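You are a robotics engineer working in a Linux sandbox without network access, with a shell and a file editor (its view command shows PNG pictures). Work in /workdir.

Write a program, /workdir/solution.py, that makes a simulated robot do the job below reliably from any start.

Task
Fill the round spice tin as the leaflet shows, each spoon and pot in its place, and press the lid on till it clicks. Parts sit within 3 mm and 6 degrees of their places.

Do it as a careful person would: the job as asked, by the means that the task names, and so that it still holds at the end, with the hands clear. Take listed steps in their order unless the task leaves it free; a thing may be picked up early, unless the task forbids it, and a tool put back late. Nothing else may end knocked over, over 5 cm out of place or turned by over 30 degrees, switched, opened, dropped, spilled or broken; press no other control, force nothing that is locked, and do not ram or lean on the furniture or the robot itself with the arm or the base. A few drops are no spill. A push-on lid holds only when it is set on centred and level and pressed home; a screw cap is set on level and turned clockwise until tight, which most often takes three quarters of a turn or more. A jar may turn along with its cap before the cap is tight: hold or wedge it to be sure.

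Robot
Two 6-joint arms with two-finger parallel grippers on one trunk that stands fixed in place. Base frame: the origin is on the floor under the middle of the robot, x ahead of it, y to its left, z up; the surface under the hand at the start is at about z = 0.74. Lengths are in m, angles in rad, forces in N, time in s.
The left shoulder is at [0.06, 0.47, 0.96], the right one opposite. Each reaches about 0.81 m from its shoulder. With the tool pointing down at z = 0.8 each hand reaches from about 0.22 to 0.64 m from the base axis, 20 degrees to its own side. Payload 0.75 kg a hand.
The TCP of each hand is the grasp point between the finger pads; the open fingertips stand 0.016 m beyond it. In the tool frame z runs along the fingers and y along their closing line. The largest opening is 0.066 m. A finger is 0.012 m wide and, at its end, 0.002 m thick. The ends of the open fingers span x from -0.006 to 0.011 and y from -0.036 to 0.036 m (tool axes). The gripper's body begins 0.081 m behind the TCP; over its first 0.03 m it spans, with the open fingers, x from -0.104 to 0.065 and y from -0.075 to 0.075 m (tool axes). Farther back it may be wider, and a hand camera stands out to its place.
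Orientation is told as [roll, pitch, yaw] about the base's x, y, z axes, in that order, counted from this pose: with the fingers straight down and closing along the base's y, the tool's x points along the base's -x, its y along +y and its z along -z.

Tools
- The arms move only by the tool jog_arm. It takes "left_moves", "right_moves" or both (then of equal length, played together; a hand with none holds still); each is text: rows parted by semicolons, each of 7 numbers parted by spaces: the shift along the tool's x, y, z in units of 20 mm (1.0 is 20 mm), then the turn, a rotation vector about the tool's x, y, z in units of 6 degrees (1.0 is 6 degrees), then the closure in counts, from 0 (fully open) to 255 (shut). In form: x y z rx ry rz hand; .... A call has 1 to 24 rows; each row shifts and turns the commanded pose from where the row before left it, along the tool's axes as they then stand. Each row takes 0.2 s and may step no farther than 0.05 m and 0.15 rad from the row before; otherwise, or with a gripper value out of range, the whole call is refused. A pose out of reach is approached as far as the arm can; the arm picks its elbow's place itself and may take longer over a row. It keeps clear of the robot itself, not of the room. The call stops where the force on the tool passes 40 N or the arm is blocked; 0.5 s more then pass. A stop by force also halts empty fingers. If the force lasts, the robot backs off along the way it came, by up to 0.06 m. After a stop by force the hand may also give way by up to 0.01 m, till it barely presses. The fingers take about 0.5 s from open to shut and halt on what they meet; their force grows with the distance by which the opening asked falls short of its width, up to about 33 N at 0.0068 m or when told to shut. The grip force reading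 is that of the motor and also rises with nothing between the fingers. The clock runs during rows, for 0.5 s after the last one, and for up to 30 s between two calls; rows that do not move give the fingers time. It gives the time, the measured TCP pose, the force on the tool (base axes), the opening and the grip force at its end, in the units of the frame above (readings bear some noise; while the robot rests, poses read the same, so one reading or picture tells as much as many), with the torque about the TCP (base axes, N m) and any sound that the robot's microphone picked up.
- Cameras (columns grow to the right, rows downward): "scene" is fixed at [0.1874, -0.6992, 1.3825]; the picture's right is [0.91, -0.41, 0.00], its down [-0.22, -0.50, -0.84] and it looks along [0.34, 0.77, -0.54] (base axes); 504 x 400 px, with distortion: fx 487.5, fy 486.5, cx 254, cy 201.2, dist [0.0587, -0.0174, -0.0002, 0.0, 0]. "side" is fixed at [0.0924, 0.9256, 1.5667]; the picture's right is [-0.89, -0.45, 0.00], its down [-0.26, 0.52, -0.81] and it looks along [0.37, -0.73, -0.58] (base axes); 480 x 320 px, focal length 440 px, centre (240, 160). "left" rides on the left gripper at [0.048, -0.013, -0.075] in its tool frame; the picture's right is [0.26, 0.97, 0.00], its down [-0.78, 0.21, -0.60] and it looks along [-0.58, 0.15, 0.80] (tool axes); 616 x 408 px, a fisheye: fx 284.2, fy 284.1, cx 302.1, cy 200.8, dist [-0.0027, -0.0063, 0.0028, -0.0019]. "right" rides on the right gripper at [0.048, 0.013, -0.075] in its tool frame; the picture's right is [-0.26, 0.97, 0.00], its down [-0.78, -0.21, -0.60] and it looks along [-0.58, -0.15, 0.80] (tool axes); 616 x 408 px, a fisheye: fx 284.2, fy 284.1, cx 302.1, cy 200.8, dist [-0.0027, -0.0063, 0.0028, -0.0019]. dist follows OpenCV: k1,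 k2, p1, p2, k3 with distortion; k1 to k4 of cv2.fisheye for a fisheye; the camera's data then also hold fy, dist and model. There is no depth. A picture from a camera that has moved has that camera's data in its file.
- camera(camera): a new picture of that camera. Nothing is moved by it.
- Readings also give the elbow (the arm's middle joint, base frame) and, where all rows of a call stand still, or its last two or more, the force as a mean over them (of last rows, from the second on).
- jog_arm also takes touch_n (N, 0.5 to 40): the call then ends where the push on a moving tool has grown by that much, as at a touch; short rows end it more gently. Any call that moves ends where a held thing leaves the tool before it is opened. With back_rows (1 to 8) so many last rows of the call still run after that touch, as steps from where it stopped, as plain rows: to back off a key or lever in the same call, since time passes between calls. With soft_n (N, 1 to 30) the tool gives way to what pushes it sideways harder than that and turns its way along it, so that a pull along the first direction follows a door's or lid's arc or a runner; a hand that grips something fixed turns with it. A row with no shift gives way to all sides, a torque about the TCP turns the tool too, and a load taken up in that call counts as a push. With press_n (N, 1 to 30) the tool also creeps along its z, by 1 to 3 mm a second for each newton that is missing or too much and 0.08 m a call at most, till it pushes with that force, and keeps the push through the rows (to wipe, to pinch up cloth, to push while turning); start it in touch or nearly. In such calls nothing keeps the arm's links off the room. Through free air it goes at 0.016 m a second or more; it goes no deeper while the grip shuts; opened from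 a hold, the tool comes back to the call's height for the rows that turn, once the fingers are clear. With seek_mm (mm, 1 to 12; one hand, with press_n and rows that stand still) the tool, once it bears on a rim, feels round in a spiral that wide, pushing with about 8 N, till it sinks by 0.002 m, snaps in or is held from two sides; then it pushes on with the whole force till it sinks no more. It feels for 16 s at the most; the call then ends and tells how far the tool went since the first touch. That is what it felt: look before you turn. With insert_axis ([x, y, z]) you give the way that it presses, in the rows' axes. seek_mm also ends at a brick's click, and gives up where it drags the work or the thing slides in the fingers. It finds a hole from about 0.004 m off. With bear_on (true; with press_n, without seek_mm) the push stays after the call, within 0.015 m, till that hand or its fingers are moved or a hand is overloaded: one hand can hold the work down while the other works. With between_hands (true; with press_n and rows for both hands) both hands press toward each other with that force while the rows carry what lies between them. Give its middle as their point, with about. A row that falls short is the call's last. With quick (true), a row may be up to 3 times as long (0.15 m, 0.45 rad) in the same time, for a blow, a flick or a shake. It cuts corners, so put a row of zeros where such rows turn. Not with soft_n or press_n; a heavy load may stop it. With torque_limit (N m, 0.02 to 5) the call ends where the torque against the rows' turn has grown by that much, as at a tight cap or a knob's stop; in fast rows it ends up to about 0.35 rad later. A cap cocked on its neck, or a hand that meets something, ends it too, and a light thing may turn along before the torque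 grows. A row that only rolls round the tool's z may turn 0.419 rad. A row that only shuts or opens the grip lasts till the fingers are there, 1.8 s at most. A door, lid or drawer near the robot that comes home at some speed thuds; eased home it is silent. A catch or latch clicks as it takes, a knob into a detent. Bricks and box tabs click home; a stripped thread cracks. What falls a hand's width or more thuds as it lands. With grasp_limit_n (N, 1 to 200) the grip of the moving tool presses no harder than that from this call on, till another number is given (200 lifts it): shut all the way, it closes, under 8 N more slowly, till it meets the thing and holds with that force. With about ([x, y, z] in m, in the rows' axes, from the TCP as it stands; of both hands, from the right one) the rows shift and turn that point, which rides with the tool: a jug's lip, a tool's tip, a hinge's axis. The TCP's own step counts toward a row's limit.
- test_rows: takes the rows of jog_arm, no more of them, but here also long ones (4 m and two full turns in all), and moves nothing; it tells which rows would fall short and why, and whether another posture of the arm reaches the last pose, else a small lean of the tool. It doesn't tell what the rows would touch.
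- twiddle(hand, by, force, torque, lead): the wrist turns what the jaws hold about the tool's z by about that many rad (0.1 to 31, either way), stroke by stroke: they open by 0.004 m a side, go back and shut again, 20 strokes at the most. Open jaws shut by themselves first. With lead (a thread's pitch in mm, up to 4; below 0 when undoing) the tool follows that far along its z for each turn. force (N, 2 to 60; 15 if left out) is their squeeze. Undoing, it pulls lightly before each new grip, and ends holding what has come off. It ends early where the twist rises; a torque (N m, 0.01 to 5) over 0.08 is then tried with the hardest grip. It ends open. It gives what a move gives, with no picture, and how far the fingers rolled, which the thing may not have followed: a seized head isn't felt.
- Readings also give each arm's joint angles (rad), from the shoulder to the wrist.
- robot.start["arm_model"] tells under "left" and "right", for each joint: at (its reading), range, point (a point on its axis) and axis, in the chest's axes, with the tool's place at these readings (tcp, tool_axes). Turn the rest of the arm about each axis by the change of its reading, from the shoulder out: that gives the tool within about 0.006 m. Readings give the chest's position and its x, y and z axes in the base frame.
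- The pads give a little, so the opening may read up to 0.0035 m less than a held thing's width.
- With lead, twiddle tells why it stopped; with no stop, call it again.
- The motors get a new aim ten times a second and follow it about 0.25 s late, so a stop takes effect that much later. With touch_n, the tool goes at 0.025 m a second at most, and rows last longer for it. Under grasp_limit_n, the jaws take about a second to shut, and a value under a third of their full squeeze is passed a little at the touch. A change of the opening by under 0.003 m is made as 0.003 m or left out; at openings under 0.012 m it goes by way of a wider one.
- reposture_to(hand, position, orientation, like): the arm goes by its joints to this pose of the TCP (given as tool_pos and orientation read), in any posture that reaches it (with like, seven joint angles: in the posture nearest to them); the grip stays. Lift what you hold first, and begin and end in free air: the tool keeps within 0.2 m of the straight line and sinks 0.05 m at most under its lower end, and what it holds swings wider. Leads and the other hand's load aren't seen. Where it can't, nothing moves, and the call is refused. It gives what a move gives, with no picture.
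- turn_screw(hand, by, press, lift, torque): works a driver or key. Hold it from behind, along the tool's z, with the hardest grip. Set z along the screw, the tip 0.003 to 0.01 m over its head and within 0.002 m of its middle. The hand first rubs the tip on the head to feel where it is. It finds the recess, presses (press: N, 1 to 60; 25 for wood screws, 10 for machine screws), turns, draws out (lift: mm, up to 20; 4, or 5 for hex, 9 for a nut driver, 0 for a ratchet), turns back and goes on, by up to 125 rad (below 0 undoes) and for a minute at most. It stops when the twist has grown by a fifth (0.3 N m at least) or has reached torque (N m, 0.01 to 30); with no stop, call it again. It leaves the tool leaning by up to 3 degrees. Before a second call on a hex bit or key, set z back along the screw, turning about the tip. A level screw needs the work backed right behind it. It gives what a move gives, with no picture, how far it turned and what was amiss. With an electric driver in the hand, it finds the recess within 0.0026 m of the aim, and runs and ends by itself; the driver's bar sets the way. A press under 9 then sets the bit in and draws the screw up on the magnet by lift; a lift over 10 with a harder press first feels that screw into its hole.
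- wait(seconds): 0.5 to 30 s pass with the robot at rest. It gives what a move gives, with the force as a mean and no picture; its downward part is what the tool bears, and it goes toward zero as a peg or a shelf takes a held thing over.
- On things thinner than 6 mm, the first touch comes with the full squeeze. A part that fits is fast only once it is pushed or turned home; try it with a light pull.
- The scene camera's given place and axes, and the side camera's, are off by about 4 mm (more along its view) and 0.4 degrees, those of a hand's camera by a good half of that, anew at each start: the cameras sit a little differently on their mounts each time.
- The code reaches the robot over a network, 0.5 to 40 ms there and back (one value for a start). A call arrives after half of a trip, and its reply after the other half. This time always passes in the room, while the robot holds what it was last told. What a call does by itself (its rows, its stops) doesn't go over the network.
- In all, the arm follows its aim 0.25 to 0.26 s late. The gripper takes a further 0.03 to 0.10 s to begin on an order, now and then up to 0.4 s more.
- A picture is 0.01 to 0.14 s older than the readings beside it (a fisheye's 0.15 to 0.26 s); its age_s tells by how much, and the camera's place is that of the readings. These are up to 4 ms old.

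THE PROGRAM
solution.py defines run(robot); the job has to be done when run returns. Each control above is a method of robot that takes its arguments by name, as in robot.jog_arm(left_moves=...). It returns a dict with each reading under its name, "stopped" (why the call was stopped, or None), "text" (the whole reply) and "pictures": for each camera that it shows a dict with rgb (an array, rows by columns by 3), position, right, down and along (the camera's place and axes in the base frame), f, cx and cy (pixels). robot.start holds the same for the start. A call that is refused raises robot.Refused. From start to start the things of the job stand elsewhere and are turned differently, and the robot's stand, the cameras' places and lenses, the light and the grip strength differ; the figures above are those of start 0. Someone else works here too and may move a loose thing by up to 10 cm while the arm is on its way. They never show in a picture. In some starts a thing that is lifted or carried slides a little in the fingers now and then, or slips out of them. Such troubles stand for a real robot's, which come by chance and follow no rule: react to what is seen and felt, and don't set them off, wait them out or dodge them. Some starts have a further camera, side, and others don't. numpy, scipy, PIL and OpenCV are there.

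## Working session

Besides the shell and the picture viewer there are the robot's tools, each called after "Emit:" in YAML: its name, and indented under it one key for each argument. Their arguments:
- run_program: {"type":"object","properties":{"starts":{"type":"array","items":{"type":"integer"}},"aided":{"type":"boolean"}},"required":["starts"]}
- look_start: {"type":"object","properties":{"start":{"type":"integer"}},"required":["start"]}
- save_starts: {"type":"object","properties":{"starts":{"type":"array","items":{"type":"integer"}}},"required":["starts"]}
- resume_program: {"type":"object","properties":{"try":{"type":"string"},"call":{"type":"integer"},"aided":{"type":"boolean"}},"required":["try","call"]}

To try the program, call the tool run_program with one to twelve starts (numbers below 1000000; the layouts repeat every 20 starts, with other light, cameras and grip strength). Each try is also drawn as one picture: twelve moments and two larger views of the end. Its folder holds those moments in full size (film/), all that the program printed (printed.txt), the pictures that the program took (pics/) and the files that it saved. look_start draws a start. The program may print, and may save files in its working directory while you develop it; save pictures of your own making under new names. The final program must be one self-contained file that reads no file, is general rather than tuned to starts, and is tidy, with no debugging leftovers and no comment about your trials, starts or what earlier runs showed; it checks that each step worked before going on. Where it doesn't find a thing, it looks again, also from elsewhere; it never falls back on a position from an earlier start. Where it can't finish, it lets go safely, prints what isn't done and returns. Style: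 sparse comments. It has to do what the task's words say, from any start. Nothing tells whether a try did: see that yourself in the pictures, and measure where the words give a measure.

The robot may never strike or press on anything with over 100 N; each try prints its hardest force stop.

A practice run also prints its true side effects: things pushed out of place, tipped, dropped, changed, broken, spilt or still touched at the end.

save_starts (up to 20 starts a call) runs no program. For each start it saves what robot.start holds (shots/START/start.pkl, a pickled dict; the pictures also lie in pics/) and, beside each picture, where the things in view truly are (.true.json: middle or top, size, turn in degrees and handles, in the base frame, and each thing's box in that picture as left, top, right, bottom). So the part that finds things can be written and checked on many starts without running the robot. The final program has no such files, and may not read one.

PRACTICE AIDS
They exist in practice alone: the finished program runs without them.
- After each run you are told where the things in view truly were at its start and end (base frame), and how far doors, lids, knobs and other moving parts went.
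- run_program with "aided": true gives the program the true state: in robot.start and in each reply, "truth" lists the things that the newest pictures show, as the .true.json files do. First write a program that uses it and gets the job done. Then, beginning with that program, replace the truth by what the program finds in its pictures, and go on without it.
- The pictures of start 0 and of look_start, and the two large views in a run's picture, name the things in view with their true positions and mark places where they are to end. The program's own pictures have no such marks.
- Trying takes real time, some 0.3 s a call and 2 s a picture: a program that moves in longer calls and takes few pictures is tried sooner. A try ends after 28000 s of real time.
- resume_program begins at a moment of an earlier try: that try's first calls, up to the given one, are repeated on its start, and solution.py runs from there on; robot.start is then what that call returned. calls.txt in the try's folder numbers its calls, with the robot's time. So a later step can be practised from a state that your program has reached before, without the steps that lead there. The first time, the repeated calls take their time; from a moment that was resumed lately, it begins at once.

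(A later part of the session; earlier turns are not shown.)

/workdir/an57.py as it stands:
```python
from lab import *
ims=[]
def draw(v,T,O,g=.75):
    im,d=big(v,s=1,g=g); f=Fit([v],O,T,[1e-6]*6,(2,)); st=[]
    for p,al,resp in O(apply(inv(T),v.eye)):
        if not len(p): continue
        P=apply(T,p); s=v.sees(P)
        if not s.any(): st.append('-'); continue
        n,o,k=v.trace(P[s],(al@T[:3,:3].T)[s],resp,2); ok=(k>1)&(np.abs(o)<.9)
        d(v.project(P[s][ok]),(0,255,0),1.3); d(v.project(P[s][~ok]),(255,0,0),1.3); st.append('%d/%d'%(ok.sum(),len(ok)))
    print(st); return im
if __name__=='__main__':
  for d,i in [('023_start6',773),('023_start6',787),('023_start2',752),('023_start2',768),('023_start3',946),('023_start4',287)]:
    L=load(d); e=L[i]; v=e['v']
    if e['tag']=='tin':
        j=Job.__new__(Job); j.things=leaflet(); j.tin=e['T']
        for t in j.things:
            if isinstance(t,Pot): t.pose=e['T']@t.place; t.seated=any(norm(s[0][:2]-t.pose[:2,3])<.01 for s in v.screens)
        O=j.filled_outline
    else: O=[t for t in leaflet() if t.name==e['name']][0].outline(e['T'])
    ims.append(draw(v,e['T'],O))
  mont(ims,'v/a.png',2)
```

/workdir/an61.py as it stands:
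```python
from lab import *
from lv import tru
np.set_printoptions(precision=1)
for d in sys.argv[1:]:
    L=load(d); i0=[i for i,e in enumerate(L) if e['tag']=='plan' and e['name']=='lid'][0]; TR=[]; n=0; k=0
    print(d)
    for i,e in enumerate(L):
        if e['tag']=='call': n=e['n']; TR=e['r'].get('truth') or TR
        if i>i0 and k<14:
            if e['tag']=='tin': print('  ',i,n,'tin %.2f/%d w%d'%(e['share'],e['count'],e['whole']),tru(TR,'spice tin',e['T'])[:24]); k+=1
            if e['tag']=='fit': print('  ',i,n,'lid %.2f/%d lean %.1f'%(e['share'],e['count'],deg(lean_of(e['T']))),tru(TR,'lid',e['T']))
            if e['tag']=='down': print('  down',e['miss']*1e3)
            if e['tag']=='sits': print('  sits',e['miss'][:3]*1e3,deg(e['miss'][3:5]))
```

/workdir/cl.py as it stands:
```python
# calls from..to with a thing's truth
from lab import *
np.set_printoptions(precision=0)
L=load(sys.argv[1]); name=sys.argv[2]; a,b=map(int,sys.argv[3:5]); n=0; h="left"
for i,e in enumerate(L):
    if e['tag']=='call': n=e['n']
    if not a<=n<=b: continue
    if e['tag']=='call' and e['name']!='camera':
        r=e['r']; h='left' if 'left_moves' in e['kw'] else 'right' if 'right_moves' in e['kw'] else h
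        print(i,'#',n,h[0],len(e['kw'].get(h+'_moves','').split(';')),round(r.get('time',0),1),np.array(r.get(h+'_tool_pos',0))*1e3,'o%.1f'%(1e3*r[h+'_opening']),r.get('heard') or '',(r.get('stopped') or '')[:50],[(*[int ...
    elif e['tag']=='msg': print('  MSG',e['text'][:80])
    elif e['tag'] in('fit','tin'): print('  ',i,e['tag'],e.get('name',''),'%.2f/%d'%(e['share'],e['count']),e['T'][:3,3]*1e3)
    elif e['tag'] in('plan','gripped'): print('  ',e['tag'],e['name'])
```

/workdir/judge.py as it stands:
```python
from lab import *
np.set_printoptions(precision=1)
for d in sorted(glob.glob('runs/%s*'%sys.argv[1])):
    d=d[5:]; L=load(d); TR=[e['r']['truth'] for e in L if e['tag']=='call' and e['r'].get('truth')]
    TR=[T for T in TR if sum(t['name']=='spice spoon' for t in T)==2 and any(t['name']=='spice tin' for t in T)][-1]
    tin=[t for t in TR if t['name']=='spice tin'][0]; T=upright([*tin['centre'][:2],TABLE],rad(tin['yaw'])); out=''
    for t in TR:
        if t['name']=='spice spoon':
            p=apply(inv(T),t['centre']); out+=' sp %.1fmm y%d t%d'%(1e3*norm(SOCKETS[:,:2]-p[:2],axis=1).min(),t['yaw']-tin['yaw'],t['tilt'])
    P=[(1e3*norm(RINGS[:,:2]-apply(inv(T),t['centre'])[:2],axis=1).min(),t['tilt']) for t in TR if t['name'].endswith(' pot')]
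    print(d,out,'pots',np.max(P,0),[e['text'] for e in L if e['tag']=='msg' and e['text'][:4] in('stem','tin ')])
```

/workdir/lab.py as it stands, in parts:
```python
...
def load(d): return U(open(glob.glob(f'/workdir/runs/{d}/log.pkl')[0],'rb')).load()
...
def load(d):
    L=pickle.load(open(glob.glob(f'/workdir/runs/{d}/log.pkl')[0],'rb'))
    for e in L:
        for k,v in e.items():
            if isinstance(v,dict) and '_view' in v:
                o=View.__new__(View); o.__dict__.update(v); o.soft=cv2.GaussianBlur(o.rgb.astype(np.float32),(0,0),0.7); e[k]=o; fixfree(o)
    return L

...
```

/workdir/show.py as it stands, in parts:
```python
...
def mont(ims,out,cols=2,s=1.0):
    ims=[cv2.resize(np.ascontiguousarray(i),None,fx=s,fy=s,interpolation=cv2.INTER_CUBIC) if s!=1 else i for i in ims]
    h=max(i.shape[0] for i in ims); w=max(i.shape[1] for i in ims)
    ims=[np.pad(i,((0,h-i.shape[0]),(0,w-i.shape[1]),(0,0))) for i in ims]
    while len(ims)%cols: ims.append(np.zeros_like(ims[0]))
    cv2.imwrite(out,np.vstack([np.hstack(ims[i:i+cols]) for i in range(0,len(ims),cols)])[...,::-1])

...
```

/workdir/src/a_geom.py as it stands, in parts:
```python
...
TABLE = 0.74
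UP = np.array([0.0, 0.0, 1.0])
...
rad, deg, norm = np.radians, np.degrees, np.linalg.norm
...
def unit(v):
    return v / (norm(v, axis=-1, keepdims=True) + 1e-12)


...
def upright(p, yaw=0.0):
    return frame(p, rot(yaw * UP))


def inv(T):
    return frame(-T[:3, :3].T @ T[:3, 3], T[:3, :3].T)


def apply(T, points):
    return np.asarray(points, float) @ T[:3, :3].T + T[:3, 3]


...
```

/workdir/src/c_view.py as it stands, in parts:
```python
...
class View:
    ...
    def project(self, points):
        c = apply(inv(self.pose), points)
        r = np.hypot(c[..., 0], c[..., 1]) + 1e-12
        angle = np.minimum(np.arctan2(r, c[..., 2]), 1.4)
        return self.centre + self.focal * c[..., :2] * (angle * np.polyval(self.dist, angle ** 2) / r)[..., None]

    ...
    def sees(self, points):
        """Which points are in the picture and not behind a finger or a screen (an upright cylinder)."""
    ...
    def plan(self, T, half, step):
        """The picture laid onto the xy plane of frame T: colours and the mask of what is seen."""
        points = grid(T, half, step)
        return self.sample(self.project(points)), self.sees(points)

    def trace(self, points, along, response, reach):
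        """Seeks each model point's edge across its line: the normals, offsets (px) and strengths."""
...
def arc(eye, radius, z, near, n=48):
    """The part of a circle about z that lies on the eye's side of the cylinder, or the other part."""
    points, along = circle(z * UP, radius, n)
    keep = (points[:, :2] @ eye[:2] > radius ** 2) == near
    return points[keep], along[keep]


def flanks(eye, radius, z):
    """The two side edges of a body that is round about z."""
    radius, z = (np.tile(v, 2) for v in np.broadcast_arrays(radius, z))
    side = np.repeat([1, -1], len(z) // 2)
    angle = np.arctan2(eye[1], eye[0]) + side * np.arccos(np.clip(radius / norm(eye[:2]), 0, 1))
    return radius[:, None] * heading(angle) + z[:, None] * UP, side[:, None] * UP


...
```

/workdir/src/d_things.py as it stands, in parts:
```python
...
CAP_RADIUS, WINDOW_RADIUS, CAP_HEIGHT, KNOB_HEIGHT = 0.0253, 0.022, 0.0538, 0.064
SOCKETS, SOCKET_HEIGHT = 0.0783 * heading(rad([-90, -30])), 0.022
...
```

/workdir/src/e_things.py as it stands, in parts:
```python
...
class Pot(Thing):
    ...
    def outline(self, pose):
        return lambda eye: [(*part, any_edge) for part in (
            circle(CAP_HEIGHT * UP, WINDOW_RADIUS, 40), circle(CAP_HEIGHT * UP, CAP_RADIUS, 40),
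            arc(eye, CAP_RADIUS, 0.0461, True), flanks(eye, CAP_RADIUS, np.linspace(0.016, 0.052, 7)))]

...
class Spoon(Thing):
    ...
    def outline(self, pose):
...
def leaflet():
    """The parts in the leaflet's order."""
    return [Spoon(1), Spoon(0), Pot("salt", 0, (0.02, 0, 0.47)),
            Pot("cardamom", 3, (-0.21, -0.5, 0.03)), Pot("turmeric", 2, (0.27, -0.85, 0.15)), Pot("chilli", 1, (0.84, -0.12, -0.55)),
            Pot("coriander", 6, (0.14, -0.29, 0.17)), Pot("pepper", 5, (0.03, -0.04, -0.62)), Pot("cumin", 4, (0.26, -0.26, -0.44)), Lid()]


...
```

Emit:
run_program:
  starts: [34,35,36,37,38,39,25,28,22,27]
  aided: true

```text
start 34: the program ran to its end; ended at 1074 s after 653 calls; force stops 0; side effects: none; picture: runs/025_start34/film.png
truly, at the start (base frame, m): spice tin middle [0.386, -0.137, 0.762], turned -92.0 degrees; salt pot middle [0.405, 0.143, 0.767], turned 70.0 degrees; chilli pot middle [0.497, 0.055, 0.767], turned 92.0 degrees; turmeric pot middle [0.303, 0.116, 0.767], turned 113.0 degrees; cardamom pot middle [0.31, 0.039, 0.767], turned 90.0 degrees; cumin pot middle [0.562, 0.139, 0.767], turned 101.0 degrees; pepper pot middle [0.397, 0.034, 0.767], turned 67.0 degrees; coriander pot middle [0.485, 0.125, 0.767], turned 90.0 degrees; spice spoon middle [0.644, 0.148, 0.779], turned -79.0 degrees; spice spoon middle [0.657, 0.079, 0.779], turned -79.0 degrees; spice tin lid middle [0.642, -0.106, 0.772], turned 87.0 degrees; mister pump middle [0.409, 0.215, 0.817], turned -90.0 degrees; kulfi cone middle [0.426, -0.319, 0.764], turned -90.0 degrees; cone lid middle [0.317, -0.33, 0.75], turned 90.0 degrees; cone rest middle [0.425, -0.355, 0.746], turned -90.0 degrees; mister cap middle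 [0.33, 0.225, 0.765], turned 90.0 degrees
truly, at the end (base frame, m): spice tin middle [0.387, -0.139, 0.762], turned -91.0 degrees; salt pot middle [0.387, -0.14, 0.771], turned -63.0 degrees; chilli pot middle [0.386, -0.204, 0.771], turned -120.0 degrees; turmeric pot middle [0.443, -0.173, 0.771], turned -39.0 degrees; cardamom pot middle [0.444, -0.108, 0.771], turned -41.0 degrees; cumin pot middle [0.389, -0.075, 0.771], turned -19.0 degrees; pepper pot middle [0.333, -0.107, 0.771], turned 108.0 degrees; coriander pot middle [0.331, -0.171, 0.771], turned 88.0 degrees; spice spoon middle [0.348, -0.205, 0.775], turned -86.0 degrees; spice spoon middle [0.31, -0.138, 0.775], turned -92.0 degrees; spice tin lid middle [0.387, -0.139, 0.806], turned 28.0 degrees; mister pump middle [0.409, 0.215, 0.817], turned -90.0 degrees; mister bottle middle [0.39, 0.362, 0.81], turned -90.0 degrees; kulfi cone middle [0.426, -0.319, 0.764], turned -90.0 degrees; spray button middle [0.33, 0.288, 0.756], turned -90.0 degrees; cone lid middle [0.317, -0.33, 0.75], turned 90.0 degrees
sp- sp+ sp+ sa+ ca+ tu+ ch- ch+ co- co+ pe+ cu+ li+ DONE 653

start 35: the program ran to its end; ended at 924 s after 556 calls; force stops 0; side effects: none; picture: runs/025_start35/film.png
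truly, at the start (base frame, m): spice tin middle [0.401, -0.104, 0.762], turned -89.0 degrees; salt pot middle [0.401, 0.151, 0.767], turned 99.0 degrees; chilli pot middle [0.475, 0.05, 0.767], turned 82.0 degrees; turmeric pot middle [0.3, 0.127, 0.767], turned 101.0 degrees; cardamom pot middle [0.325, 0.05, 0.767], turned 108.0 degrees; cumin pot middle [0.558, 0.046, 0.767], turned 80.0 degrees; pepper pot middle [0.403, 0.058, 0.767], turned 83.0 degrees; coriander pot middle [0.525, 0.15, 0.767], turned 79.0 degrees; spice spoon middle [0.672, 0.125, 0.779], turned -100.0 degrees; spice spoon middle [0.659, 0.056, 0.779], turned -100.0 degrees; spice tin lid middle [0.665, -0.12, 0.772], turned 90.0 degrees; mister pump middle [0.409, 0.215, 0.817], turned -90.0 degrees; mister cap middle [0.33, 0.225, 0.765], turned 90.0 degrees; mister collar middle [0.41, 0.28, 0.76], turned 90.0 degrees; spray button middle [0.33, 0.288, 0.756], turned -90.0 degrees; mister board middle [0.375, 0.3, 0.786], turned -90.0 degrees
truly, at the end (base frame, m): spice tin middle [0.4, -0.105, 0.762], turned -90.0 degrees; salt pot middle [0.401, -0.105, 0.771], turned -42.0 degrees; chilli pot middle [0.401, -0.17, 0.771], turned -135.0 degrees; turmeric pot middle [0.456, -0.137, 0.771], turned -59.0 degrees; cardamom pot middle [0.456, -0.072, 0.771], turned -2.0 degrees; cumin pot middle [0.555, 0.153, 0.767], turned 68.0 degrees; pepper pot middle [0.344, -0.073, 0.771], turned 53.0 degrees; coriander pot middle [0.345, -0.137, 0.771], turned 74.0 degrees; spice spoon middle [0.362, -0.173, 0.775], turned -88.0 degrees; spice spoon middle [0.323, -0.106, 0.775], turned -89.0 degrees; spice tin lid middle [0.665, -0.12, 0.772], turned 90.0 degrees; mister pump middle [0.409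, 0.215, 0.817], turned -90.0 degrees; mister bottle middle [0.39, 0.362, 0.81], turned -90.0 degrees; kulfi cone middle [0.426, -0.319, 0.764], turned -90.0 degrees; cone lid middle [0.317, -0.33, 0.75], turned 90.0 degrees; spray button middle [0.33, 0.288, 0.756], turned -90.0 degrees
sp+ sp+ sa+ ca+ tu+ ch- ch+ co- co+ pe+ the cumin pot is not where it was 502
the left arm was stopped: stopped in row 6 (left hand): the held thing left the tool; the commanded pose is now the measured one 554
the cumin pot has slipped out 554
not done 556

start 36: the program ran to its end; ended at 1021 s after 622 calls; force stops 0; side effects: none; picture: runs/025_start36/film.png
truly, at the start (base frame, m): spice tin middle [0.414, -0.117, 0.762], turned -95.0 degrees; salt pot middle [0.412, 0.113, 0.767], turned 85.0 degrees; chilli pot middle [0.486, 0.053, 0.767], turned 87.0 degrees; turmeric pot middle [0.317, 0.116, 0.767], turned 73.0 degrees; cardamom pot middle [0.333, 0.034, 0.767], turned 96.0 degrees; cumin pot middle [0.565, 0.138, 0.767], turned 101.0 degrees; pepper pot middle [0.411, 0.035, 0.767], turned 85.0 degrees; coriander pot middle [0.486, 0.141, 0.767], turned 88.0 degrees; spice spoon middle [0.67, 0.12, 0.779], turned -76.0 degrees; spice spoon middle [0.687, 0.052, 0.779], turned -76.0 degrees; spice tin lid middle [0.657, -0.114, 0.772], turned 99.0 degrees; mister pump middle [0.409, 0.215, 0.817], turned -90.0 degrees; kulfi cone middle [0.426, -0.319, 0.764], turned -90.0 degrees; cone lid middle [0.317, -0.33, 0.75], turned 90.0 degrees; mister cap middle [0.33, 0.225, 0.765], turned 90.0 degrees; cone rest middle [0.425, -0.355, 0.746], turned -90.0 degrees
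truly, at the end (base frame, m): spice tin middle [0.415, -0.12, 0.762], turned -95.0 degrees; salt pot middle [0.416, -0.119, 0.771], turned -38.0 degrees; chilli pot middle [0.41, -0.185, 0.771], turned -170.0 degrees; turmeric pot middle [0.469, -0.157, 0.771], turned -81.0 degrees; cardamom pot middle [0.474, -0.092, 0.771], turned -24.0 degrees; cumin pot middle [0.419, -0.055, 0.771], turned -27.0 degrees; pepper pot middle [0.362, -0.083, 0.771], turned 69.0 degrees; coriander pot middle [0.357, -0.148, 0.771], turned 63.0 degrees; spice spoon middle [0.371, -0.184, 0.775], turned -95.0 degrees; spice spoon middle [0.338, -0.113, 0.775], turned -97.0 degrees; spice tin lid middle [0.415, -0.12, 0.806], turned 44.0 degrees; mister pump middle [0.409, 0.215, 0.817], turned -90.0 degrees; mister bottle middle [0.39, 0.362, 0.81], turned -90.0 degrees; spray button middle [0.33, 0.288, 0.756], turned -90.0 degrees; cone lid middle [0.317, -0.33, 0.75], turned 90.0 degrees; kulfi cone middle [0.426, -0.319, 0.764], turned -90.0 degrees
sp- sp+ sp+ sa+ ca+ tu+ ch- ch+ co- co+ pe+ cu+ li+ DONE 622

start 37: the program ran to its end; ended at 1071 s after 653 calls; force stops 0; side effects: none; picture: runs/025_start37/film.png
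truly, at the start (base frame, m): spice tin middle [0.38, -0.112, 0.762], turned -98.0 degrees; salt pot middle [0.412, 0.151, 0.767], turned 93.0 degrees; chilli pot middle [0.489, 0.045, 0.767], turned 92.0 degrees; turmeric pot middle [0.32, 0.128, 0.767], turned 115.0 degrees; cardamom pot middle [0.316, 0.05, 0.767], turned 88.0 degrees; cumin pot middle [0.557, 0.13, 0.767], turned 105.0 degrees; pepper pot middle [0.393, 0.051, 0.767], turned 90.0 degrees; coriander pot middle [0.485, 0.125, 0.767], turned 90.0 degrees; spice spoon middle [0.667, 0.107, 0.779], turned -99.0 degrees; spice spoon middle [0.657, 0.038, 0.779], turned -99.0 degrees; spice tin lid middle [0.632, -0.113, 0.772], turned 88.0 degrees; mister pump middle [0.409, 0.215, 0.817], turned -90.0 degrees; mister cap middle [0.33, 0.225, 0.765], turned 90.0 degrees; mister collar middle [0.41, 0.28, 0.76], turned 90.0 degrees; kulfi cone middle [0.426, -0.319, 0.764], turned -90.0 degrees; spray button middle [0.33, 0.288, 0.756], turned -90.0 degrees
truly, at the end (base frame, m): spice tin middle [0.385, -0.11, 0.762], turned -97.0 degrees; salt pot middle [0.385, -0.109, 0.771], turned -43.0 degrees; chilli pot middle [0.377, -0.174, 0.771], turned -91.0 degrees; turmeric pot middle [0.436, -0.149, 0.771], turned -32.0 degrees; cardamom pot middle [0.444, -0.085, 0.771], turned -40.0 degrees; cumin pot middle [0.392, -0.045, 0.771], turned -21.0 degrees; pepper pot middle [0.333, -0.07, 0.771], turned 59.0 degrees; coriander pot middle [0.325, -0.134, 0.771], turned -38.0 degrees; spice spoon middle [0.337, -0.172, 0.775], turned -98.0 degrees; spice spoon middle [0.308, -0.099, 0.775], turned -100.0 degrees; spice tin lid middle [0.385, -0.11, 0.806], turned 32.0 degrees; mister pump middle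 [0.409, 0.215, 0.817], turned -90.0 degrees; mister bottle middle [0.39, 0.362, 0.81], turned -90.0 degrees; kulfi cone middle [0.426, -0.319, 0.764], turned -90.0 degrees; cone lid middle [0.317, -0.33, 0.75], turned 90.0 degrees; spray button middle [0.33, 0.288, 0.756], turned -90.0 degrees
sp- sp- sp+ sp+ sa+ ca+ tu+ ch- ch+ the coriander pot is not where it was 443
co+ pe+ cu+ li+ DONE 653

start 38: the program ran to its end; ended at 1011 s after 612 calls; force stops 0; side effects: none; picture: runs/025_start38/film.png
truly, at the start (base frame, m): spice tin middle [0.404, -0.118, 0.762], turned -100.0 degrees; salt pot middle [0.399, 0.13, 0.767], turned 69.0 degrees; chilli pot middle [0.502, 0.039, 0.767], turned 88.0 degrees; turmeric pot middle [0.314, 0.143, 0.767], turned 114.0 degrees; cardamom pot middle [0.313, 0.051, 0.767], turned 82.0 degrees; cumin pot middle [0.552, 0.137, 0.767], turned 90.0 degrees; pepper pot middle [0.421, 0.05, 0.767], turned 105.0 degrees; coriander pot middle [0.485, 0.125, 0.767], turned 90.0 degrees; spice spoon middle [0.674, 0.121, 0.779], turned -107.0 degrees; spice spoon middle [0.654, 0.054, 0.779], turned -107.0 degrees; spice tin lid middle [0.647, -0.11, 0.772], turned 90.0 degrees; mister pump middle [0.409, 0.215, 0.817], turned -90.0 degrees; mister cap middle [0.33, 0.225, 0.765], turned 90.0 degrees; kulfi cone middle [0.426, -0.319, 0.764], turned -90.0 degrees; cone lid middle [0.317, -0.33, 0.75], turned 90.0 degrees; spray button middle [0.33, 0.288, 0.756], turned -90.0 degrees
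truly, at the end (base frame, m): spice tin middle [0.406, -0.116, 0.762], turned -100.0 degrees; salt pot middle [0.407, -0.116, 0.771], turned -80.0 degrees; chilli pot middle [0.394, -0.179, 0.771], turned -139.0 degrees; turmeric pot middle [0.455, -0.157, 0.771], turned -55.0 degrees; cardamom pot middle [0.467, -0.094, 0.771], turned -37.0 degrees; cumin pot middle [0.417, -0.052, 0.771], turned -40.0 degrees; pepper pot middle [0.356, -0.074, 0.771], turned 74.0 degrees; coriander pot middle [0.345, -0.138, 0.771], turned -112.0 degrees; spice spoon middle [0.356, -0.175, 0.775], turned -100.0 degrees; spice spoon middle [0.33, -0.101, 0.775], turned -100.0 degrees; spice tin lid middle [0.406, -0.116, 0.806], turned 30.0 degrees; mister pump middle [0.409, 0.215, 0.817], turned -90.0 degrees; mister bottle middle [0.39, 0.362, 0.81], turned -90.0 degrees; kulfi cone middle [0.426, -0.319, 0.764], turned -90.0 degrees; cone lid middle [0.317, -0.33, 0.75], turned 90.0 degrees; spray button middle [0.33, 0.288, 0.756], turned -90.0 degrees
sp- sp+ sp+ sa+ ca+ tu+ ch- ch+ co- co+ pe+ cu+ li+ DONE 612

start 39: the program ran to its end; ended at 1128 s after 689 calls; force stops 0; side effects: none; picture: runs/025_start39/film.png
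truly, at the start (base frame, m): spice tin middle [0.429, -0.121, 0.762], turned -89.0 degrees; salt pot middle [0.405, 0.125, 0.767], turned 99.0 degrees; chilli pot middle [0.473, 0.039, 0.767], turned 87.0 degrees; turmeric pot middle [0.334, 0.138, 0.767], turned 82.0 degrees; cardamom pot middle [0.327, 0.052, 0.767], turned 91.0 degrees; cumin pot middle [0.559, 0.141, 0.767], turned 95.0 degrees; pepper pot middle [0.402, 0.045, 0.767], turned 90.0 degrees; coriander pot middle [0.482, 0.121, 0.767], turned 87.0 degrees; spice spoon middle [0.656, 0.149, 0.779], turned -106.0 degrees; spice spoon middle [0.637, 0.082, 0.779], turned -106.0 degrees; spice tin lid middle [0.649, -0.115, 0.772], turned 90.0 degrees; mister pump middle [0.409, 0.215, 0.817], turned -90.0 degrees; mister cap middle [0.33, 0.225, 0.765], turned 90.0 degrees; kulfi cone middle [0.426, -0.319, 0.764], turned -90.0 degrees; cone lid middle [0.317, -0.33, 0.75], turned 90.0 degrees; spray button middle [0.33, 0.288, 0.756], turned -90.0 degrees
truly, at the end (base frame, m): spice tin middle [0.434, -0.122, 0.762], turned -88.0 degrees; salt pot middle [0.435, -0.122, 0.771], turned -39.0 degrees; chilli pot middle [0.436, -0.186, 0.771], turned 8.0 degrees; turmeric pot middle [0.491, -0.153, 0.771], turned -63.0 degrees; cardamom pot middle [0.49, -0.089, 0.771], turned -8.0 degrees; cumin pot middle [0.432, -0.058, 0.771], turned -33.0 degrees; pepper pot middle [0.378, -0.091, 0.771], turned 112.0 degrees; coriander pot middle [0.38, -0.156, 0.771], turned -158.0 degrees; spice spoon middle [0.397, -0.191, 0.775], turned -88.0 degrees; spice spoon middle [0.357, -0.124, 0.775], turned -89.0 degrees; spice tin lid middle [0.434, -0.122, 0.806], turned 32.0 degrees; mister pump middle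 [0.409, 0.215, 0.817], turned -90.0 degrees; mister bottle middle [0.39, 0.362, 0.81], turned -90.0 degrees; spray button middle [0.33, 0.288, 0.756], turned -90.0 degrees; cone lid middle [0.317, -0.33, 0.75], turned 90.0 degrees; kulfi cone middle [0.426, -0.319, 0.764], turned -90.0 degrees
sp- sp+ sp+ sa+ ca+ tu+ ch+ the coriander pot is not where it was 387
the coriander pot was not seen in the hand 454
co+ pe+ cu+ li+ DONE 689

start 25: the program ran to its end; ended at 1029 s after 632 calls; force stops 0; side effects: none; picture: runs/025_start25/film.png
truly, at the start (base frame, m): spice tin middle [0.391, -0.125, 0.762], turned -93.0 degrees; salt pot middle [0.403, 0.143, 0.767], turned 106.0 degrees; chilli pot middle [0.524, 0.029, 0.767], turned 75.0 degrees; turmeric pot middle [0.313, 0.139, 0.767], turned 79.0 degrees; cardamom pot middle [0.319, 0.028, 0.767], turned 117.0 degrees; cumin pot middle [0.555, 0.141, 0.767], turned 95.0 degrees; pepper pot middle [0.406, 0.059, 0.767], turned 74.0 degrees; coriander pot middle [0.48, 0.141, 0.767], turned 77.0 degrees; spice spoon middle [0.685, 0.141, 0.779], turned -95.0 degrees; spice spoon middle [0.68, 0.071, 0.779], turned -95.0 degrees; spice tin lid middle [0.649, -0.136, 0.772], turned 91.0 degrees; mister pump middle [0.409, 0.215, 0.817], turned -90.0 degrees; mister cap middle [0.33, 0.225, 0.765], turned 90.0 degrees; spray button middle [0.33, 0.288, 0.756], turned -90.0 degrees; mister collar middle [0.41, 0.28, 0.76], turned 90.0 degrees; mister bottle middle [0.39, 0.362, 0.81], turned -90.0 degrees
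truly, at the end (base frame, m): spice tin middle [0.392, -0.124, 0.762], turned -92.0 degrees; salt pot middle [0.392, -0.124, 0.771], turned -28.0 degrees; chilli pot middle [0.39, -0.19, 0.771], turned -28.0 degrees; turmeric pot middle [0.446, -0.16, 0.771], turned -62.0 degrees; cardamom pot middle [0.45, -0.094, 0.771], turned -5.0 degrees; cumin pot middle [0.394, -0.06, 0.771], turned -29.0 degrees; pepper pot middle [0.337, -0.089, 0.771], turned 51.0 degrees; coriander pot middle [0.334, -0.155, 0.771], turned 77.0 degrees; spice spoon middle [0.351, -0.191, 0.775], turned -92.0 degrees; spice spoon middle [0.314, -0.121, 0.775], turned -93.0 degrees; spice tin lid middle [0.392, -0.124, 0.806], turned 38.0 degrees; mister pump middle [0.409, 0.215, 0.817], turned -90.0 degrees; mister bottle middle [0.39, 0.362, 0.81], turned -90.0 degrees; kulfi cone middle [0.426, -0.319, 0.764], turned -90.0 degrees; spray button middle [0.33, 0.288, 0.756], turned -90.0 degrees; cone lid middle [0.317, -0.33, 0.75], turned 90.0 degrees
sp- sp+ sp- sp+ sa+ ca+ tu+ ch+ co- co+ pe+ cu+ li+ DONE 632

start 28: the program ran to its end; ended at 1082 s after 654 calls; force stops 0; side effects: none; picture: runs/025_start28/film.png
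truly, at the start (base frame, m): spice tin middle [0.394, -0.115, 0.762], turned -90.0 degrees; salt pot middle [0.403, 0.112, 0.767], turned 86.0 degrees; chilli pot middle [0.534, 0.046, 0.767], turned 121.0 degrees; turmeric pot middle [0.325, 0.12, 0.767], turned 80.0 degrees; cardamom pot middle [0.307, 0.039, 0.767], turned 79.0 degrees; cumin pot middle [0.558, 0.138, 0.767], turned 83.0 degrees; pepper pot middle [0.434, 0.041, 0.767], turned 89.0 degrees; coriander pot middle [0.483, 0.122, 0.767], turned 92.0 degrees; spice spoon middle [0.646, 0.127, 0.779], turned -65.0 degrees; spice spoon middle [0.675, 0.064, 0.779], turned -65.0 degrees; spice tin lid middle [0.628, -0.133, 0.772], turned 93.0 degrees; mister pump middle [0.409, 0.215, 0.817], turned -90.0 degrees; mister cap middle [0.33, 0.225, 0.765], turned 90.0 degrees; mister collar middle [0.41, 0.28, 0.76], turned 90.0 degrees; spray button middle [0.33, 0.288, 0.756], turned -90.0 degrees; mister bottle middle [0.39, 0.362, 0.81], turned -90.0 degrees
truly, at the end (base frame, m): spice tin middle [0.393, -0.115, 0.762], turned -88.0 degrees; salt pot middle [0.392, -0.114, 0.771], turned -11.0 degrees; chilli pot middle [0.395, -0.179, 0.771], turned 24.0 degrees; turmeric pot middle [0.449, -0.145, 0.771], turned -57.0 degrees; cardamom pot middle [0.447, -0.081, 0.771], turned -35.0 degrees; cumin pot middle [0.391, -0.051, 0.771], turned -36.0 degrees; pepper pot middle [0.336, -0.084, 0.771], turned 70.0 degrees; coriander pot middle [0.338, -0.149, 0.771], turned 95.0 degrees; spice spoon middle [0.356, -0.184, 0.775], turned -90.0 degrees; spice spoon middle [0.315, -0.117, 0.775], turned -91.0 degrees; spice tin lid middle [0.393, -0.115, 0.806], turned 44.0 degrees; mister pump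 middle [0.409, 0.215, 0.817], turned -90.0 degrees; mister bottle middle [0.39, 0.362, 0.81], turned -90.0 degrees; cone lid middle [0.317, -0.33, 0.75], turned 90.0 degrees; kulfi cone middle [0.426, -0.319, 0.764], turned -90.0 degrees; spray button middle [0.33, 0.288, 0.756], turned -90.0 degrees
sp- sp+ sp- sp- sp+ sa+ ca+ tu+ ch- ch+ co- co+ pe+ cu+ li+ DONE 654

start 22: the program ran to its end; ended at 1042 s after 624 calls; force stops 0; side effects: none; picture: runs/025_start22/film.png
truly, at the start (base frame, m): spice tin middle [0.398, -0.123, 0.762], turned -90.0 degrees; salt pot middle [0.413, 0.125, 0.767], turned 88.0 degrees; chilli pot middle [0.499, 0.033, 0.767], turned 98.0 degrees; turmeric pot middle [0.34, 0.147, 0.767], turned 82.0 degrees; cardamom pot middle [0.297, 0.067, 0.767], turned 90.0 degrees; cumin pot middle [0.564, 0.149, 0.767], turned 98.0 degrees; pepper pot middle [0.379, 0.042, 0.767], turned 87.0 degrees; coriander pot middle [0.483, 0.142, 0.767], turned 99.0 degrees; spice spoon middle [0.644, 0.15, 0.779], turned -81.0 degrees; spice spoon middle [0.655, 0.081, 0.779], turned -81.0 degrees; spice tin lid middle [0.63, -0.128, 0.772], turned 86.0 degrees; mister pump middle [0.409, 0.215, 0.817], turned -90.0 degrees; kulfi cone middle [0.426, -0.319, 0.764], turned -90.0 degrees; cone lid middle [0.317, -0.33, 0.75], turned 90.0 degrees; cone rest middle [0.425, -0.355, 0.746], turned -90.0 degrees; mister cap middle [0.33, 0.225, 0.765], turned 90.0 degrees
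truly, at the end (base frame, m): spice tin middle [0.401, -0.124, 0.762], turned -91.0 degrees; salt pot middle [0.401, -0.124, 0.771], turned 0.0 degrees; chilli pot middle [0.399, -0.188, 0.771], turned -61.0 degrees; turmeric pot middle [0.456, -0.158, 0.771], turned -67.0 degrees; cardamom pot middle [0.457, -0.093, 0.771], turned -30.0 degrees; cumin pot middle [0.403, -0.06, 0.771], turned -21.0 degrees; pepper pot middle [0.345, -0.09, 0.771], turned 128.0 degrees; coriander pot middle [0.345, -0.155, 0.771], turned 100.0 degrees; spice spoon middle [0.361, -0.191, 0.775], turned -91.0 degrees; spice spoon middle [0.323, -0.123, 0.775], turned -92.0 degrees; spice tin lid middle [0.401, -0.124, 0.806], turned 42.0 degrees; mister pump middle [0.409, 0.215, 0.817], turned -90.0 degrees; mister bottle middle [0.39, 0.362, 0.81], turned -90.0 degrees; kulfi cone middle [0.426, -0.319, 0.764], turned -90.0 degrees; spray button middle [0.33, 0.288, 0.756], turned -90.0 degrees; cone lid middle [0.317, -0.33, 0.75], turned 90.0 degrees
sp- sp+ sp+ sa+ ca+ tu+ ch+ co- co+ pe+ cu+ sp+ li+ DONE 624

start 27: the program ran to its end; ended at 1041 s after 650 calls; force stops 0; side effects: none; picture: runs/025_start27/film.png
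truly, at the start (base frame, m): spice tin middle [0.403, -0.106, 0.762], turned -94.0 degrees; salt pot middle [0.396, 0.147, 0.767], turned 85.0 degrees; chilli pot middle [0.51, 0.045, 0.767], turned 100.0 degrees; turmeric pot middle [0.303, 0.118, 0.767], turned 88.0 degrees; cardamom pot middle [0.316, 0.044, 0.767], turned 92.0 degrees; cumin pot middle [0.558, 0.146, 0.767], turned 99.0 degrees; pepper pot middle [0.408, 0.053, 0.767], turned 85.0 degrees; coriander pot middle [0.479, 0.123, 0.767], turned 97.0 degrees; spice spoon middle [0.653, 0.136, 0.779], turned -78.0 degrees; spice spoon middle [0.668, 0.068, 0.779], turned -78.0 degrees; spice tin lid middle [0.642, -0.107, 0.772], turned 90.0 degrees; mister pump middle [0.409, 0.215, 0.817], turned -90.0 degrees; mister cap middle [0.33, 0.225, 0.765], turned 90.0 degrees; mister collar middle [0.41, 0.28, 0.76], turned 90.0 degrees; spray button middle [0.33, 0.288, 0.756], turned -90.0 degrees; mister bottle middle [0.39, 0.362, 0.81], turned -90.0 degrees
truly, at the end (base frame, m): spice tin middle [0.407, -0.109, 0.762], turned -93.0 degrees; salt pot middle [0.406, -0.109, 0.771], turned -59.0 degrees; chilli pot middle [0.402, -0.174, 0.771], turned -114.0 degrees; turmeric pot middle [0.46, -0.144, 0.771], turned -75.0 degrees; cardamom pot middle [0.465, -0.08, 0.771], turned -25.0 degrees; cumin pot middle [0.411, -0.045, 0.771], turned -34.0 degrees; pepper pot middle [0.353, -0.074, 0.771], turned 59.0 degrees; coriander pot middle [0.349, -0.138, 0.771], turned -84.0 degrees; spice spoon middle [0.364, -0.174, 0.775], turned -93.0 degrees; spice spoon middle [0.33, -0.104, 0.775], turned -94.0 degrees; spice tin lid middle [0.407, -0.109, 0.806], turned 48.0 degrees; mister pump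 middle [0.409, 0.215, 0.817], turned -90.0 degrees; mister bottle middle [0.39, 0.362, 0.81], turned -90.0 degrees; spray button middle [0.33, 0.288, 0.756], turned -90.0 degrees; kulfi cone middle [0.426, -0.319, 0.764], turned -90.0 degrees; cone lid middle [0.317, -0.33, 0.75], turned 90.0 degrees
sp+ sp+ sa+ ca+ tu+ ch- ch+ co- co+ pe+ cu+ li+ DONE 650
```

```bash
cd /workdir && python3 cl.py 025_start35 'cumin pot' 548 556 | cut -c1-150; python3 cl.py 025_start39 'coriander pot' 432 454 | cut -c1-150; python3 judge.py 025 | cut -c1-75; python3 an61.py 025_start34 | tail -8
```

```text
773 # 548 l 2 907.8 [546. 142. 822.] o61.0   [(547, 136, 767, 78, 0)]
774 # 549 l 7 909.8 [547. 141. 793.] o61.0   [(547, 136, 767, 78, 0)]
775 # 550 l 1 910.8 [547. 142. 792.] o61.0   [(547, 136, 767, 78, 0)]
   777 fit cumin pot 0.69/78 [547. 136. 739.]
778 # 552 l 5 912.6 [547. 142. 791.] o48.4   [(547, 136, 767, 78, 0)]
   gripped cumin pot
  MSG turn 330 merit -0.5 az -90
781 # 553 l 7 914.6 [544. 144. 811.] o48.4   [(544, 138, 786, 79, 1)]
782 # 554 l 24 916.9 [535. 124. 872.] o0.0  stopped in row 6 (left hand): the held thing left  [(555, 153, 767, 68, 0)]
  MSG the left arm was stopped: stopped in row 6 (left hand): the held thing left the 
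  MSG the cumin pot has slipped out
785 # 555 l 24 922.2 [ 368.  312. 1046.] o0.0   [(555, 153, 767, 68, 0)]
786 # 556 l 7 924.1 [ 326.  330. 1052.] o0.0   [(555, 153, 767, 68, 0)]
623 # 432 r 2 726.3 [477.  53. 825.] o60.5   [(474, 51, 767, 90, 0)]
624 # 433 r 8 728.5 [477.  54. 790.] o60.5   [(474, 51, 767, 90, 0)]
625 # 434 r 1 729.5 [477.  54. 789.] o60.5   [(474, 51, 767, 90, 0)]
   627 fit coriander pot 0.71/80 [477.  58. 741.]
628 # 436 r 2 730.5 [476.  52. 785.] o60.5   [(474, 51, 767, 90, 0)]
629 # 437 r 2 731.4 [477.  52. 788.] o60.5   [(474, 51, 767, 90, 0)]
630 # 438 r 2 732.4 [476.  53. 787.] o60.5   [(474, 51, 767, 90, 0)]
631 # 439 r 5 734.1 [475.  53. 787.] o49.0   [(473, 51, 767, 90, 0)]
   gripped coriander pot
  MSG turn 210 merit -4.0 az 161
634 # 440 r 7 736.0 [475.  52. 808.] o49.0   [(473, 50, 788, 90, 0)]
635 # 441 r 24 741.4 [ 445. -115.  863.] o49.0   [(448, -115, 845, 176, 2)]
636 # 442 r 10 743.9 [ 427. -177.  866.] o49.0   [(428, -175, 845, -148, 2)]
637 # 443 r 1 744.9 [ 427. -177.  866.] o49.0   [(428, -175, 845, -148, 2)]
   639 tin  0.70/39 [ 436. -115.  741.]
   640 fit coriander pot 0.39/44 [ 433. -170.  819.]
641 # 445 r 5 747.0 [ 428. -177.  866.] o49.0   [(428, -175, 845, -148, 2)]
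642 # 446 r 24 752.4 [469.  24. 860.] o49.0   [(468, 21, 841, 102, 2)]
643 # 447 r 7 754.3 [471.  47. 860.] o49.0   [(468, 45, 840, 90, 1)]
644 # 448 r 6 756.0 [475.  51. 819.] o49.0   [(472, 49, 798, 90, 1)]
645 # 449 r 2 757.0 [475.  52. 819.] o49.0   [(473, 49, 799, 90, 1)]
646 # 450 r 2 757.9 [476.  54. 820.] o49.0   [(474, 52, 800, 90, 0)]
647 # 451 r 2 758.8 [476.  53. 819.] o49.0   [(473, 51, 799, 90, 0)]
648 # 452 r 8 760.9 [476.  54. 789.] o49.0   [(474, 51, 768, 90, 0)]
649 # 453 r 4 762.5 [477.  54. 790.] o56.8   [(474, 49, 767, 90, 0)]
650 # 454 r 7 764.4 [476.  53. 826.] o56.8   [(474, 49, 767, 90, 0)]
  MSG the coriander pot was not seen in the hand
025_start22  sp 0.3mm y0 t0 sp 0.5mm y-1 t0 pots [1.1 0. ] ['tin again [-0.
025_start25  sp 0.8mm y0 t0 sp 0.4mm y-1 t0 pots [1.9 0. ] ['tin again [ 0.
025_start27  sp 0.8mm y0 t0 sp 1.5mm y-1 t0 pots [1.7 0. ] ['tin again [-0.
025_start28  sp 0.3mm y-2 t0 sp 0.8mm y-3 t0 pots [1.4 0. ] ['tin again [ 0
025_start34  sp 1.7mm y5 t0 sp 1.3mm y-1 t0 pots [1.9 0. ] ['tin again [ 0.
025_start35  sp 1.2mm y2 t0 sp 1.6mm y1 t0 pots [246.5   0. ] ['tin again [
025_start36  sp 0.9mm y0 t0 sp 1.0mm y-2 t0 pots [1.8 0. ] ['tin again [ 0.
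025_start37  sp 1.0mm y-1 t0 sp 1.6mm y-3 t0 pots [1.4 0. ] ['tin again [-0
025_start38  sp 1.0mm y0 t0 sp 1.8mm y0 t0 pots [1. 0.] ['tin again [-0.2  
025_start39  sp 0.3mm y0 t0 sp 1.5mm y-1 t0 pots [1.7 0. ] ['tin again [-0.
   938 639 tin 0.41/23 w395 | err [-1.1  2.1 -0.3] y
   939 639 tin 0.32/18 w365 | err [-1.   2.8 -0.6] y
   940 639 tin 0.32/18 w387 | err [-1.2  1.8  0.3] y
   941 639 lid 0.53/240 lean 0.4 | err [-1.3  1.3 -0.6] yaw 28 tilt 0
  sits [-0.3  0.1  0.1] [ 0.5 -0.3]
   946 642 tin 0.33/19 w399 | err [-1.3  1.9  0.2] y
   947 642 lid 0.55/87 lean 0.6 | err [-1.5  1.1 -0.3] yaw 28 tilt 0
  sits [-0.2  0.1 -0.1] [ 0.7 -0.3]
```

```bash
cd /workdir && cat > an62.py <<'E'
from an57 import *
def one(d,i):
    L=load(d); e=L[i]; return draw(e['v'],e['T'],[t for t in leaflet() if t.name==e['name']][0].outline(e['T']))
if __name__=='__main__':
    a=sys.argv[1:]; mont([one(d,int(i)) for d,i in zip(a[::2],a[1::2])],'v/a.png',2)
E
python3 an62.py 025_start39 640 023_start5 655; python3 - <<'E'
from lab import *
np.set_printoptions(precision=1)
L=load('025_start34'); n=0
for i,e in enumerate(L):
    if e['tag']=='call': n=e['n']; TR=e['r'].get('truth') or TR
    if e['tag']=='start': TR=[]
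    if e['tag']=='sits' and e['name']=='spoon': print(n,e['miss'][:3]*1e3,deg(e['miss'][3:]),[(t['yaw'],t['tilt']) for t in TR if 'spoon' in t['name'] or t['name']=='spice tin'])
print([(t['yaw'],t['tilt']) for t in TR if 'spoon' in t['name'] or t['name']=='spice tin'])
E
```

```text
['2/40', '33/40', '6/19', '4/14']
['7/40', '12/40', '7/17', '7/14']
170 [0.1 0.2 1. ] [-0.3 -0.1 19.4] [(-92.0, 0), (-73.0, 0), (-75.0, 0)]
173 [0.1 0.4 0. ] [-0.8  0.5 19.4] [(-92.0, 0), (-73.0, 0), (-75.0, 0)]
177 [0.2 0.4 0. ] [-0.7  0.4 20.6] [(-92.0, 0), (-73.0, 0), (-75.0, 0)]
195 [-0.1 -0.   0.7] [ 0.  -0.3  1. ] [(-92.0, 0), (-90.0, 0), (-75.0, 0)]
268 [ 0.4 -0.1  1.1] [ 0.2  0.  -1.6] [(-92.0, 0), (-90.0, 0), (-92.0, 0)]
596 [-0.2  0.1  0.8] [-0.1 -0.3  1.5] [(-91.0, 0), (-90.0, 0), (-92.0, 0)]
596 [ 0.2 -0.2  0.2] [0.2 0.4 1.1] [(-91.0, 0), (-90.0, 0), (-92.0, 0)]
[(-91.0, 0), (-86.0, 0), (-92.0, 0)]
```

View /workdir/v/a.png

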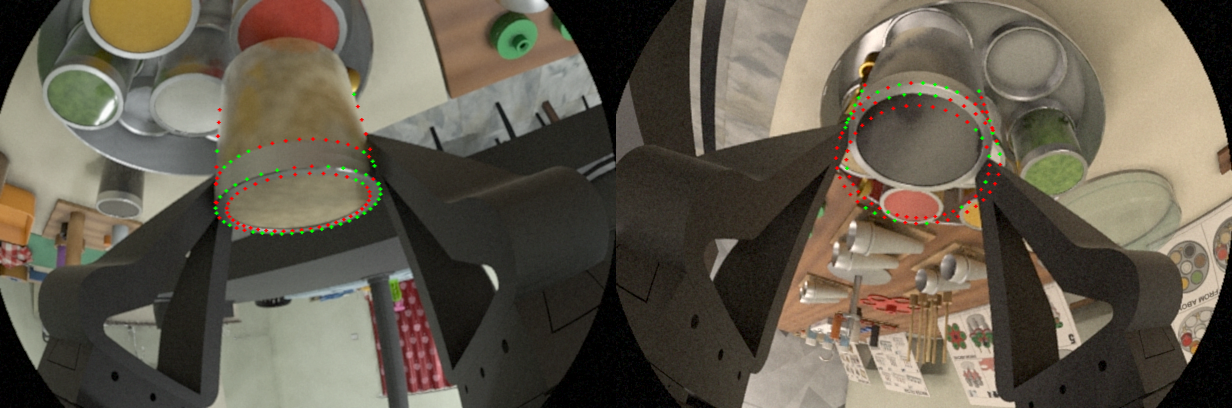

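```bash
cd /workdir && python3 cl.py 025_start34 'spoon' 596 660 | awk '{print $3,$4,$(NF-9),$(NF-8),$(NF-7),$(NF-6),$(NF-5),$(NF-4),$(NF-3),$(NF-2),$(NF-1),$NF}' | uniq -f2 | head -20; python3 cl.py 025_start34 'lid' 620 653 | grep '#' | cut -c1-130
```

```text
915 # 620 r 2 1024.0 [ 386. -130.  856.] o27.0   [(389, -142, 826, 28, 1), (317, -330, 750, 90, 0)]
916 # 621 r 2 1024.9 [ 386. -130.  856.] o27.0   [(389, -142, 826, 28, 1), (317, -330, 750, 90, 0)]
917 # 622 r 2 1025.8 [ 386. -130.  856.] o27.0   [(389, -142, 826, 28, 1), (317, -330, 750, 90, 0)]
918 # 623 r 2 1026.8 [ 386. -130.  856.] o27.0   [(389, -142, 826, 28, 1), (317, -330, 750, 90, 0)]
919 # 624 r 2 1027.7 [ 386. -130.  856.] o27.0   [(389, -142, 826, 28, 1), (317, -330, 750, 90, 0)]
920 # 625 r 7 1029.7 [ 387. -129.  839.] o26.7   [(389, -141, 809, 28, 2), (317, -330, 750, 90, 0)]
921 # 626 r 1 1030.7 [ 387. -129.  839.] o26.7   [(389, -141, 809, 28, 2), (317, -330, 750, 90, 0)]
926 # 628 r 4 1033.2 [ 387. -129.  839.] o44.8   [(387, -139, 807, 28, 0), (317, -330, 750, 90, 0)]
927 # 629 r 7 1035.1 [ 386. -130.  872.] o44.8   [(387, -139, 807, 28, 0), (317, -330, 750, 90, 0)]
928 # 630 r 18 1039.3 [ 367. -127.  915.] o44.8   [(387, -139, 807, 28, 0), (317, -330, 750, 90, 0)]
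929 # 631 r 1 1040.3 [ 367. -127.  914.] o44.8   [(387, -139, 807, 28, 0), (317, -330, 750, 90, 0)]
931 # 633 r 24 1045.7 [ 391. -158.  936.] o44.8   [(387, -139, 807, 28, 0), (317, -330, 750, 90, 0)]
932 # 634 r 3 1046.8 [ 391. -158.  911.] o44.8   [(387, -139, 807, 28, 0), (317, -330, 750, 90, 0)]
933 # 635 r 1 1047.9 [ 391. -158.  911.] o44.8   [(387, -139, 807, 28, 0), (317, -330, 750, 90, 0)]
935 # 637 r 17 1051.9 [ 372. -149.  915.] o44.8   [(387, -139, 807, 28, 0), (317, -330, 750, 90, 0)]
936 # 638 r 1 1052.9 [ 372. -149.  913.] o44.8   [(387, -139, 807, 28, 0), (317, -330, 750, 90, 0)]
943 # 640 r 13 1056.4 [ 389. -133.  891.] o65.9   [(387, -139, 807, 28, 0), (317, -330, 750, 90, 0)]
944 # 641 r 1 1057.4 [ 388. -133.  891.] o65.9   [(387, -139, 807, 28, 0), (317, -330, 750, 90, 0)]
949 # 643 r 4 1059.3 [ 389. -134.  890.] o0.0   [(387, -139, 807, 28, 0), (317, -330, 750, 90, 0)]
950 # 644 r 2 1060.2 [ 389. -132.  878.] o0.0   [(387, -139, 807, 28, 0), (317, -330, 750, 90, 0)]
951 # 645 r 7 1062.2 [ 389. -134.  855.] o0.0   [(387, -139, 807, 28, 0), (317, -330, 750, 90, 0)]
952 # 646 r 2 1063.1 [ 390. -133.  853.] o0.0   [(387, -139, 807, 28, 0), (317, -330, 750, 90, 0)]
953 # 647 r 2 1064.0 [ 390. -133.  853.] o0.0   [(387, -139, 807, 28, 0), (317, -330, 750, 90, 0)]
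954 # 648 r 2 1065.0 [ 391. -133.  853.] o0.0   [(387, -139, 807, 28, 0), (317, -330, 750, 90, 0)]
955 # 649 r 2 1065.9 [ 391. -133.  852.] o0.0 snap  [(387, -139, 806, 28, 0), (317, -330, 750, 90, 0)]
956 # 650 r 2 1066.9 [ 392. -132.  852.] o0.0   [(387, -139, 806, 28, 0), (317, -330, 750, 90, 0)]
957 # 651 r 2 1067.8 [ 387. -137.  862.] o0.0   [(387, -139, 806, 28, 0), (317, -330, 750, 90, 0)]
958 # 652 r 24 1073.2 [ 333. -323. 1042.] o0.0   [(387, -139, 806, 28, 0), (317, -330, 750, 90, 0)]
959 # 653 r 2 1074.1 [ 330. -326. 1043.] o0.0   [(387, -139, 806, 28, 0), (317, -330, 750, 90, 0)]awk: cmd. line:1: (FILENAME=- FNR=1) fatal: attempt to access field -2
```

```bash
cd /workdir && cat > an63.py <<'E'
from lab import *
for d in sorted(glob.glob('runs/02[45]_*')):
    d=d[5:]; L=load(d); last={}; plan=''; out=[]; on=False
    for e in L:
        if e['tag']=='plan': plan=e['name'][:3]; on|=plan=='sal'
        if e['tag']=='gripped': plan+='*'
        if e['tag']=='down': plan+='v'
        if e['tag']=='call' and e['r'].get('truth'):
            TR=e['r']['truth']; tin=[t for t in TR if t['name']=='spice tin']
            if not tin: continue
            T=upright([*tin[0]['centre'][:2],TABLE],rad(tin[0]['yaw']))
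            for t in TR:
                if t['name']=='spice spoon':
                    p=apply(inv(T),t['centre']); k=norm(SOCKETS[:,:2]-p[:2],axis=1).argmin(); s=np.array([t['yaw']-tin[0]['yaw'],t['tilt']])
                    if k not in last or np.abs(s-last[k]).max()>=2.5 or not on:
                        if on and plan[:3]!='squ': out.append('%d %s %s y%d t%d'%(e['n'],plan,'AB'[k],*s))
                        last[k]=s
    if out: print(d,out[:5])
E
python3 an63.py; cat > an64.py <<'E'
from lab import *
# radius profile of the pot's side and bottom edge, from held and standing fits
res={}
for d in ['025_start34','025_start36','025_start27','024_start29']:
    for e in load(d):
        if e['tag']=='fit' and 'pot' in e['name'] and e['share']>.65 and 'seated' not in e:
            v,T=e['v'],e['T']; eye=apply(inv(T),v.eye)
            for z in (.002,.004,.008,.014,.022,.03,.04,.05,-1):
                p,al=flanks(eye,CAP_RADIUS,[z]) if z>0 else [a[4:-4] for a in arc(eye,.024,0,True)]
                if not len(p): continue
                P=apply(T,p); n,o,k=v.trace(P,al@T[:3,:3].T,any_edge,5); out=unit(p*[1,1,0]) if z>0 else -UP+0*p
                sl=((v.project(apply(T,p+1e-4*out))-v.project(P))*n).sum(1)*10
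                res.setdefault(z,[]).extend((o/sl)[(k>1.3)&v.sees(P)])
for z,r in res.items(): print(z,len(r),np.percentile(r,[25,50,75]) if r else '')
E
python3 an64.py
```

```text
024_start29 ['429 chi*v B y-1 t3', '430 chi*v B y-1 t0']
025_start25 ['424 chi*v B y1 t3', '425 chi*v B y1 t0']
025_start34 ['613 lid* B y5 t3', '626 lid* B y5 t0']
0.002 93 [-0.26 -0.05  0.22]
0.004 89 [-0.21  0.02  0.24]
0.008 84 [-0.21 -0.    0.19]
0.014 96 [-0.24 -0.02  0.12]
0.022 90 [-0.34 -0.05  0.02]
0.03 101 [-0.46 -0.11  0.01]
0.04 100 [-0.72 -0.24 -0.02]
0.05 103 [-0.61 -0.11  0.19]
-1 404 [-1.36 -0.47  2.17]
```

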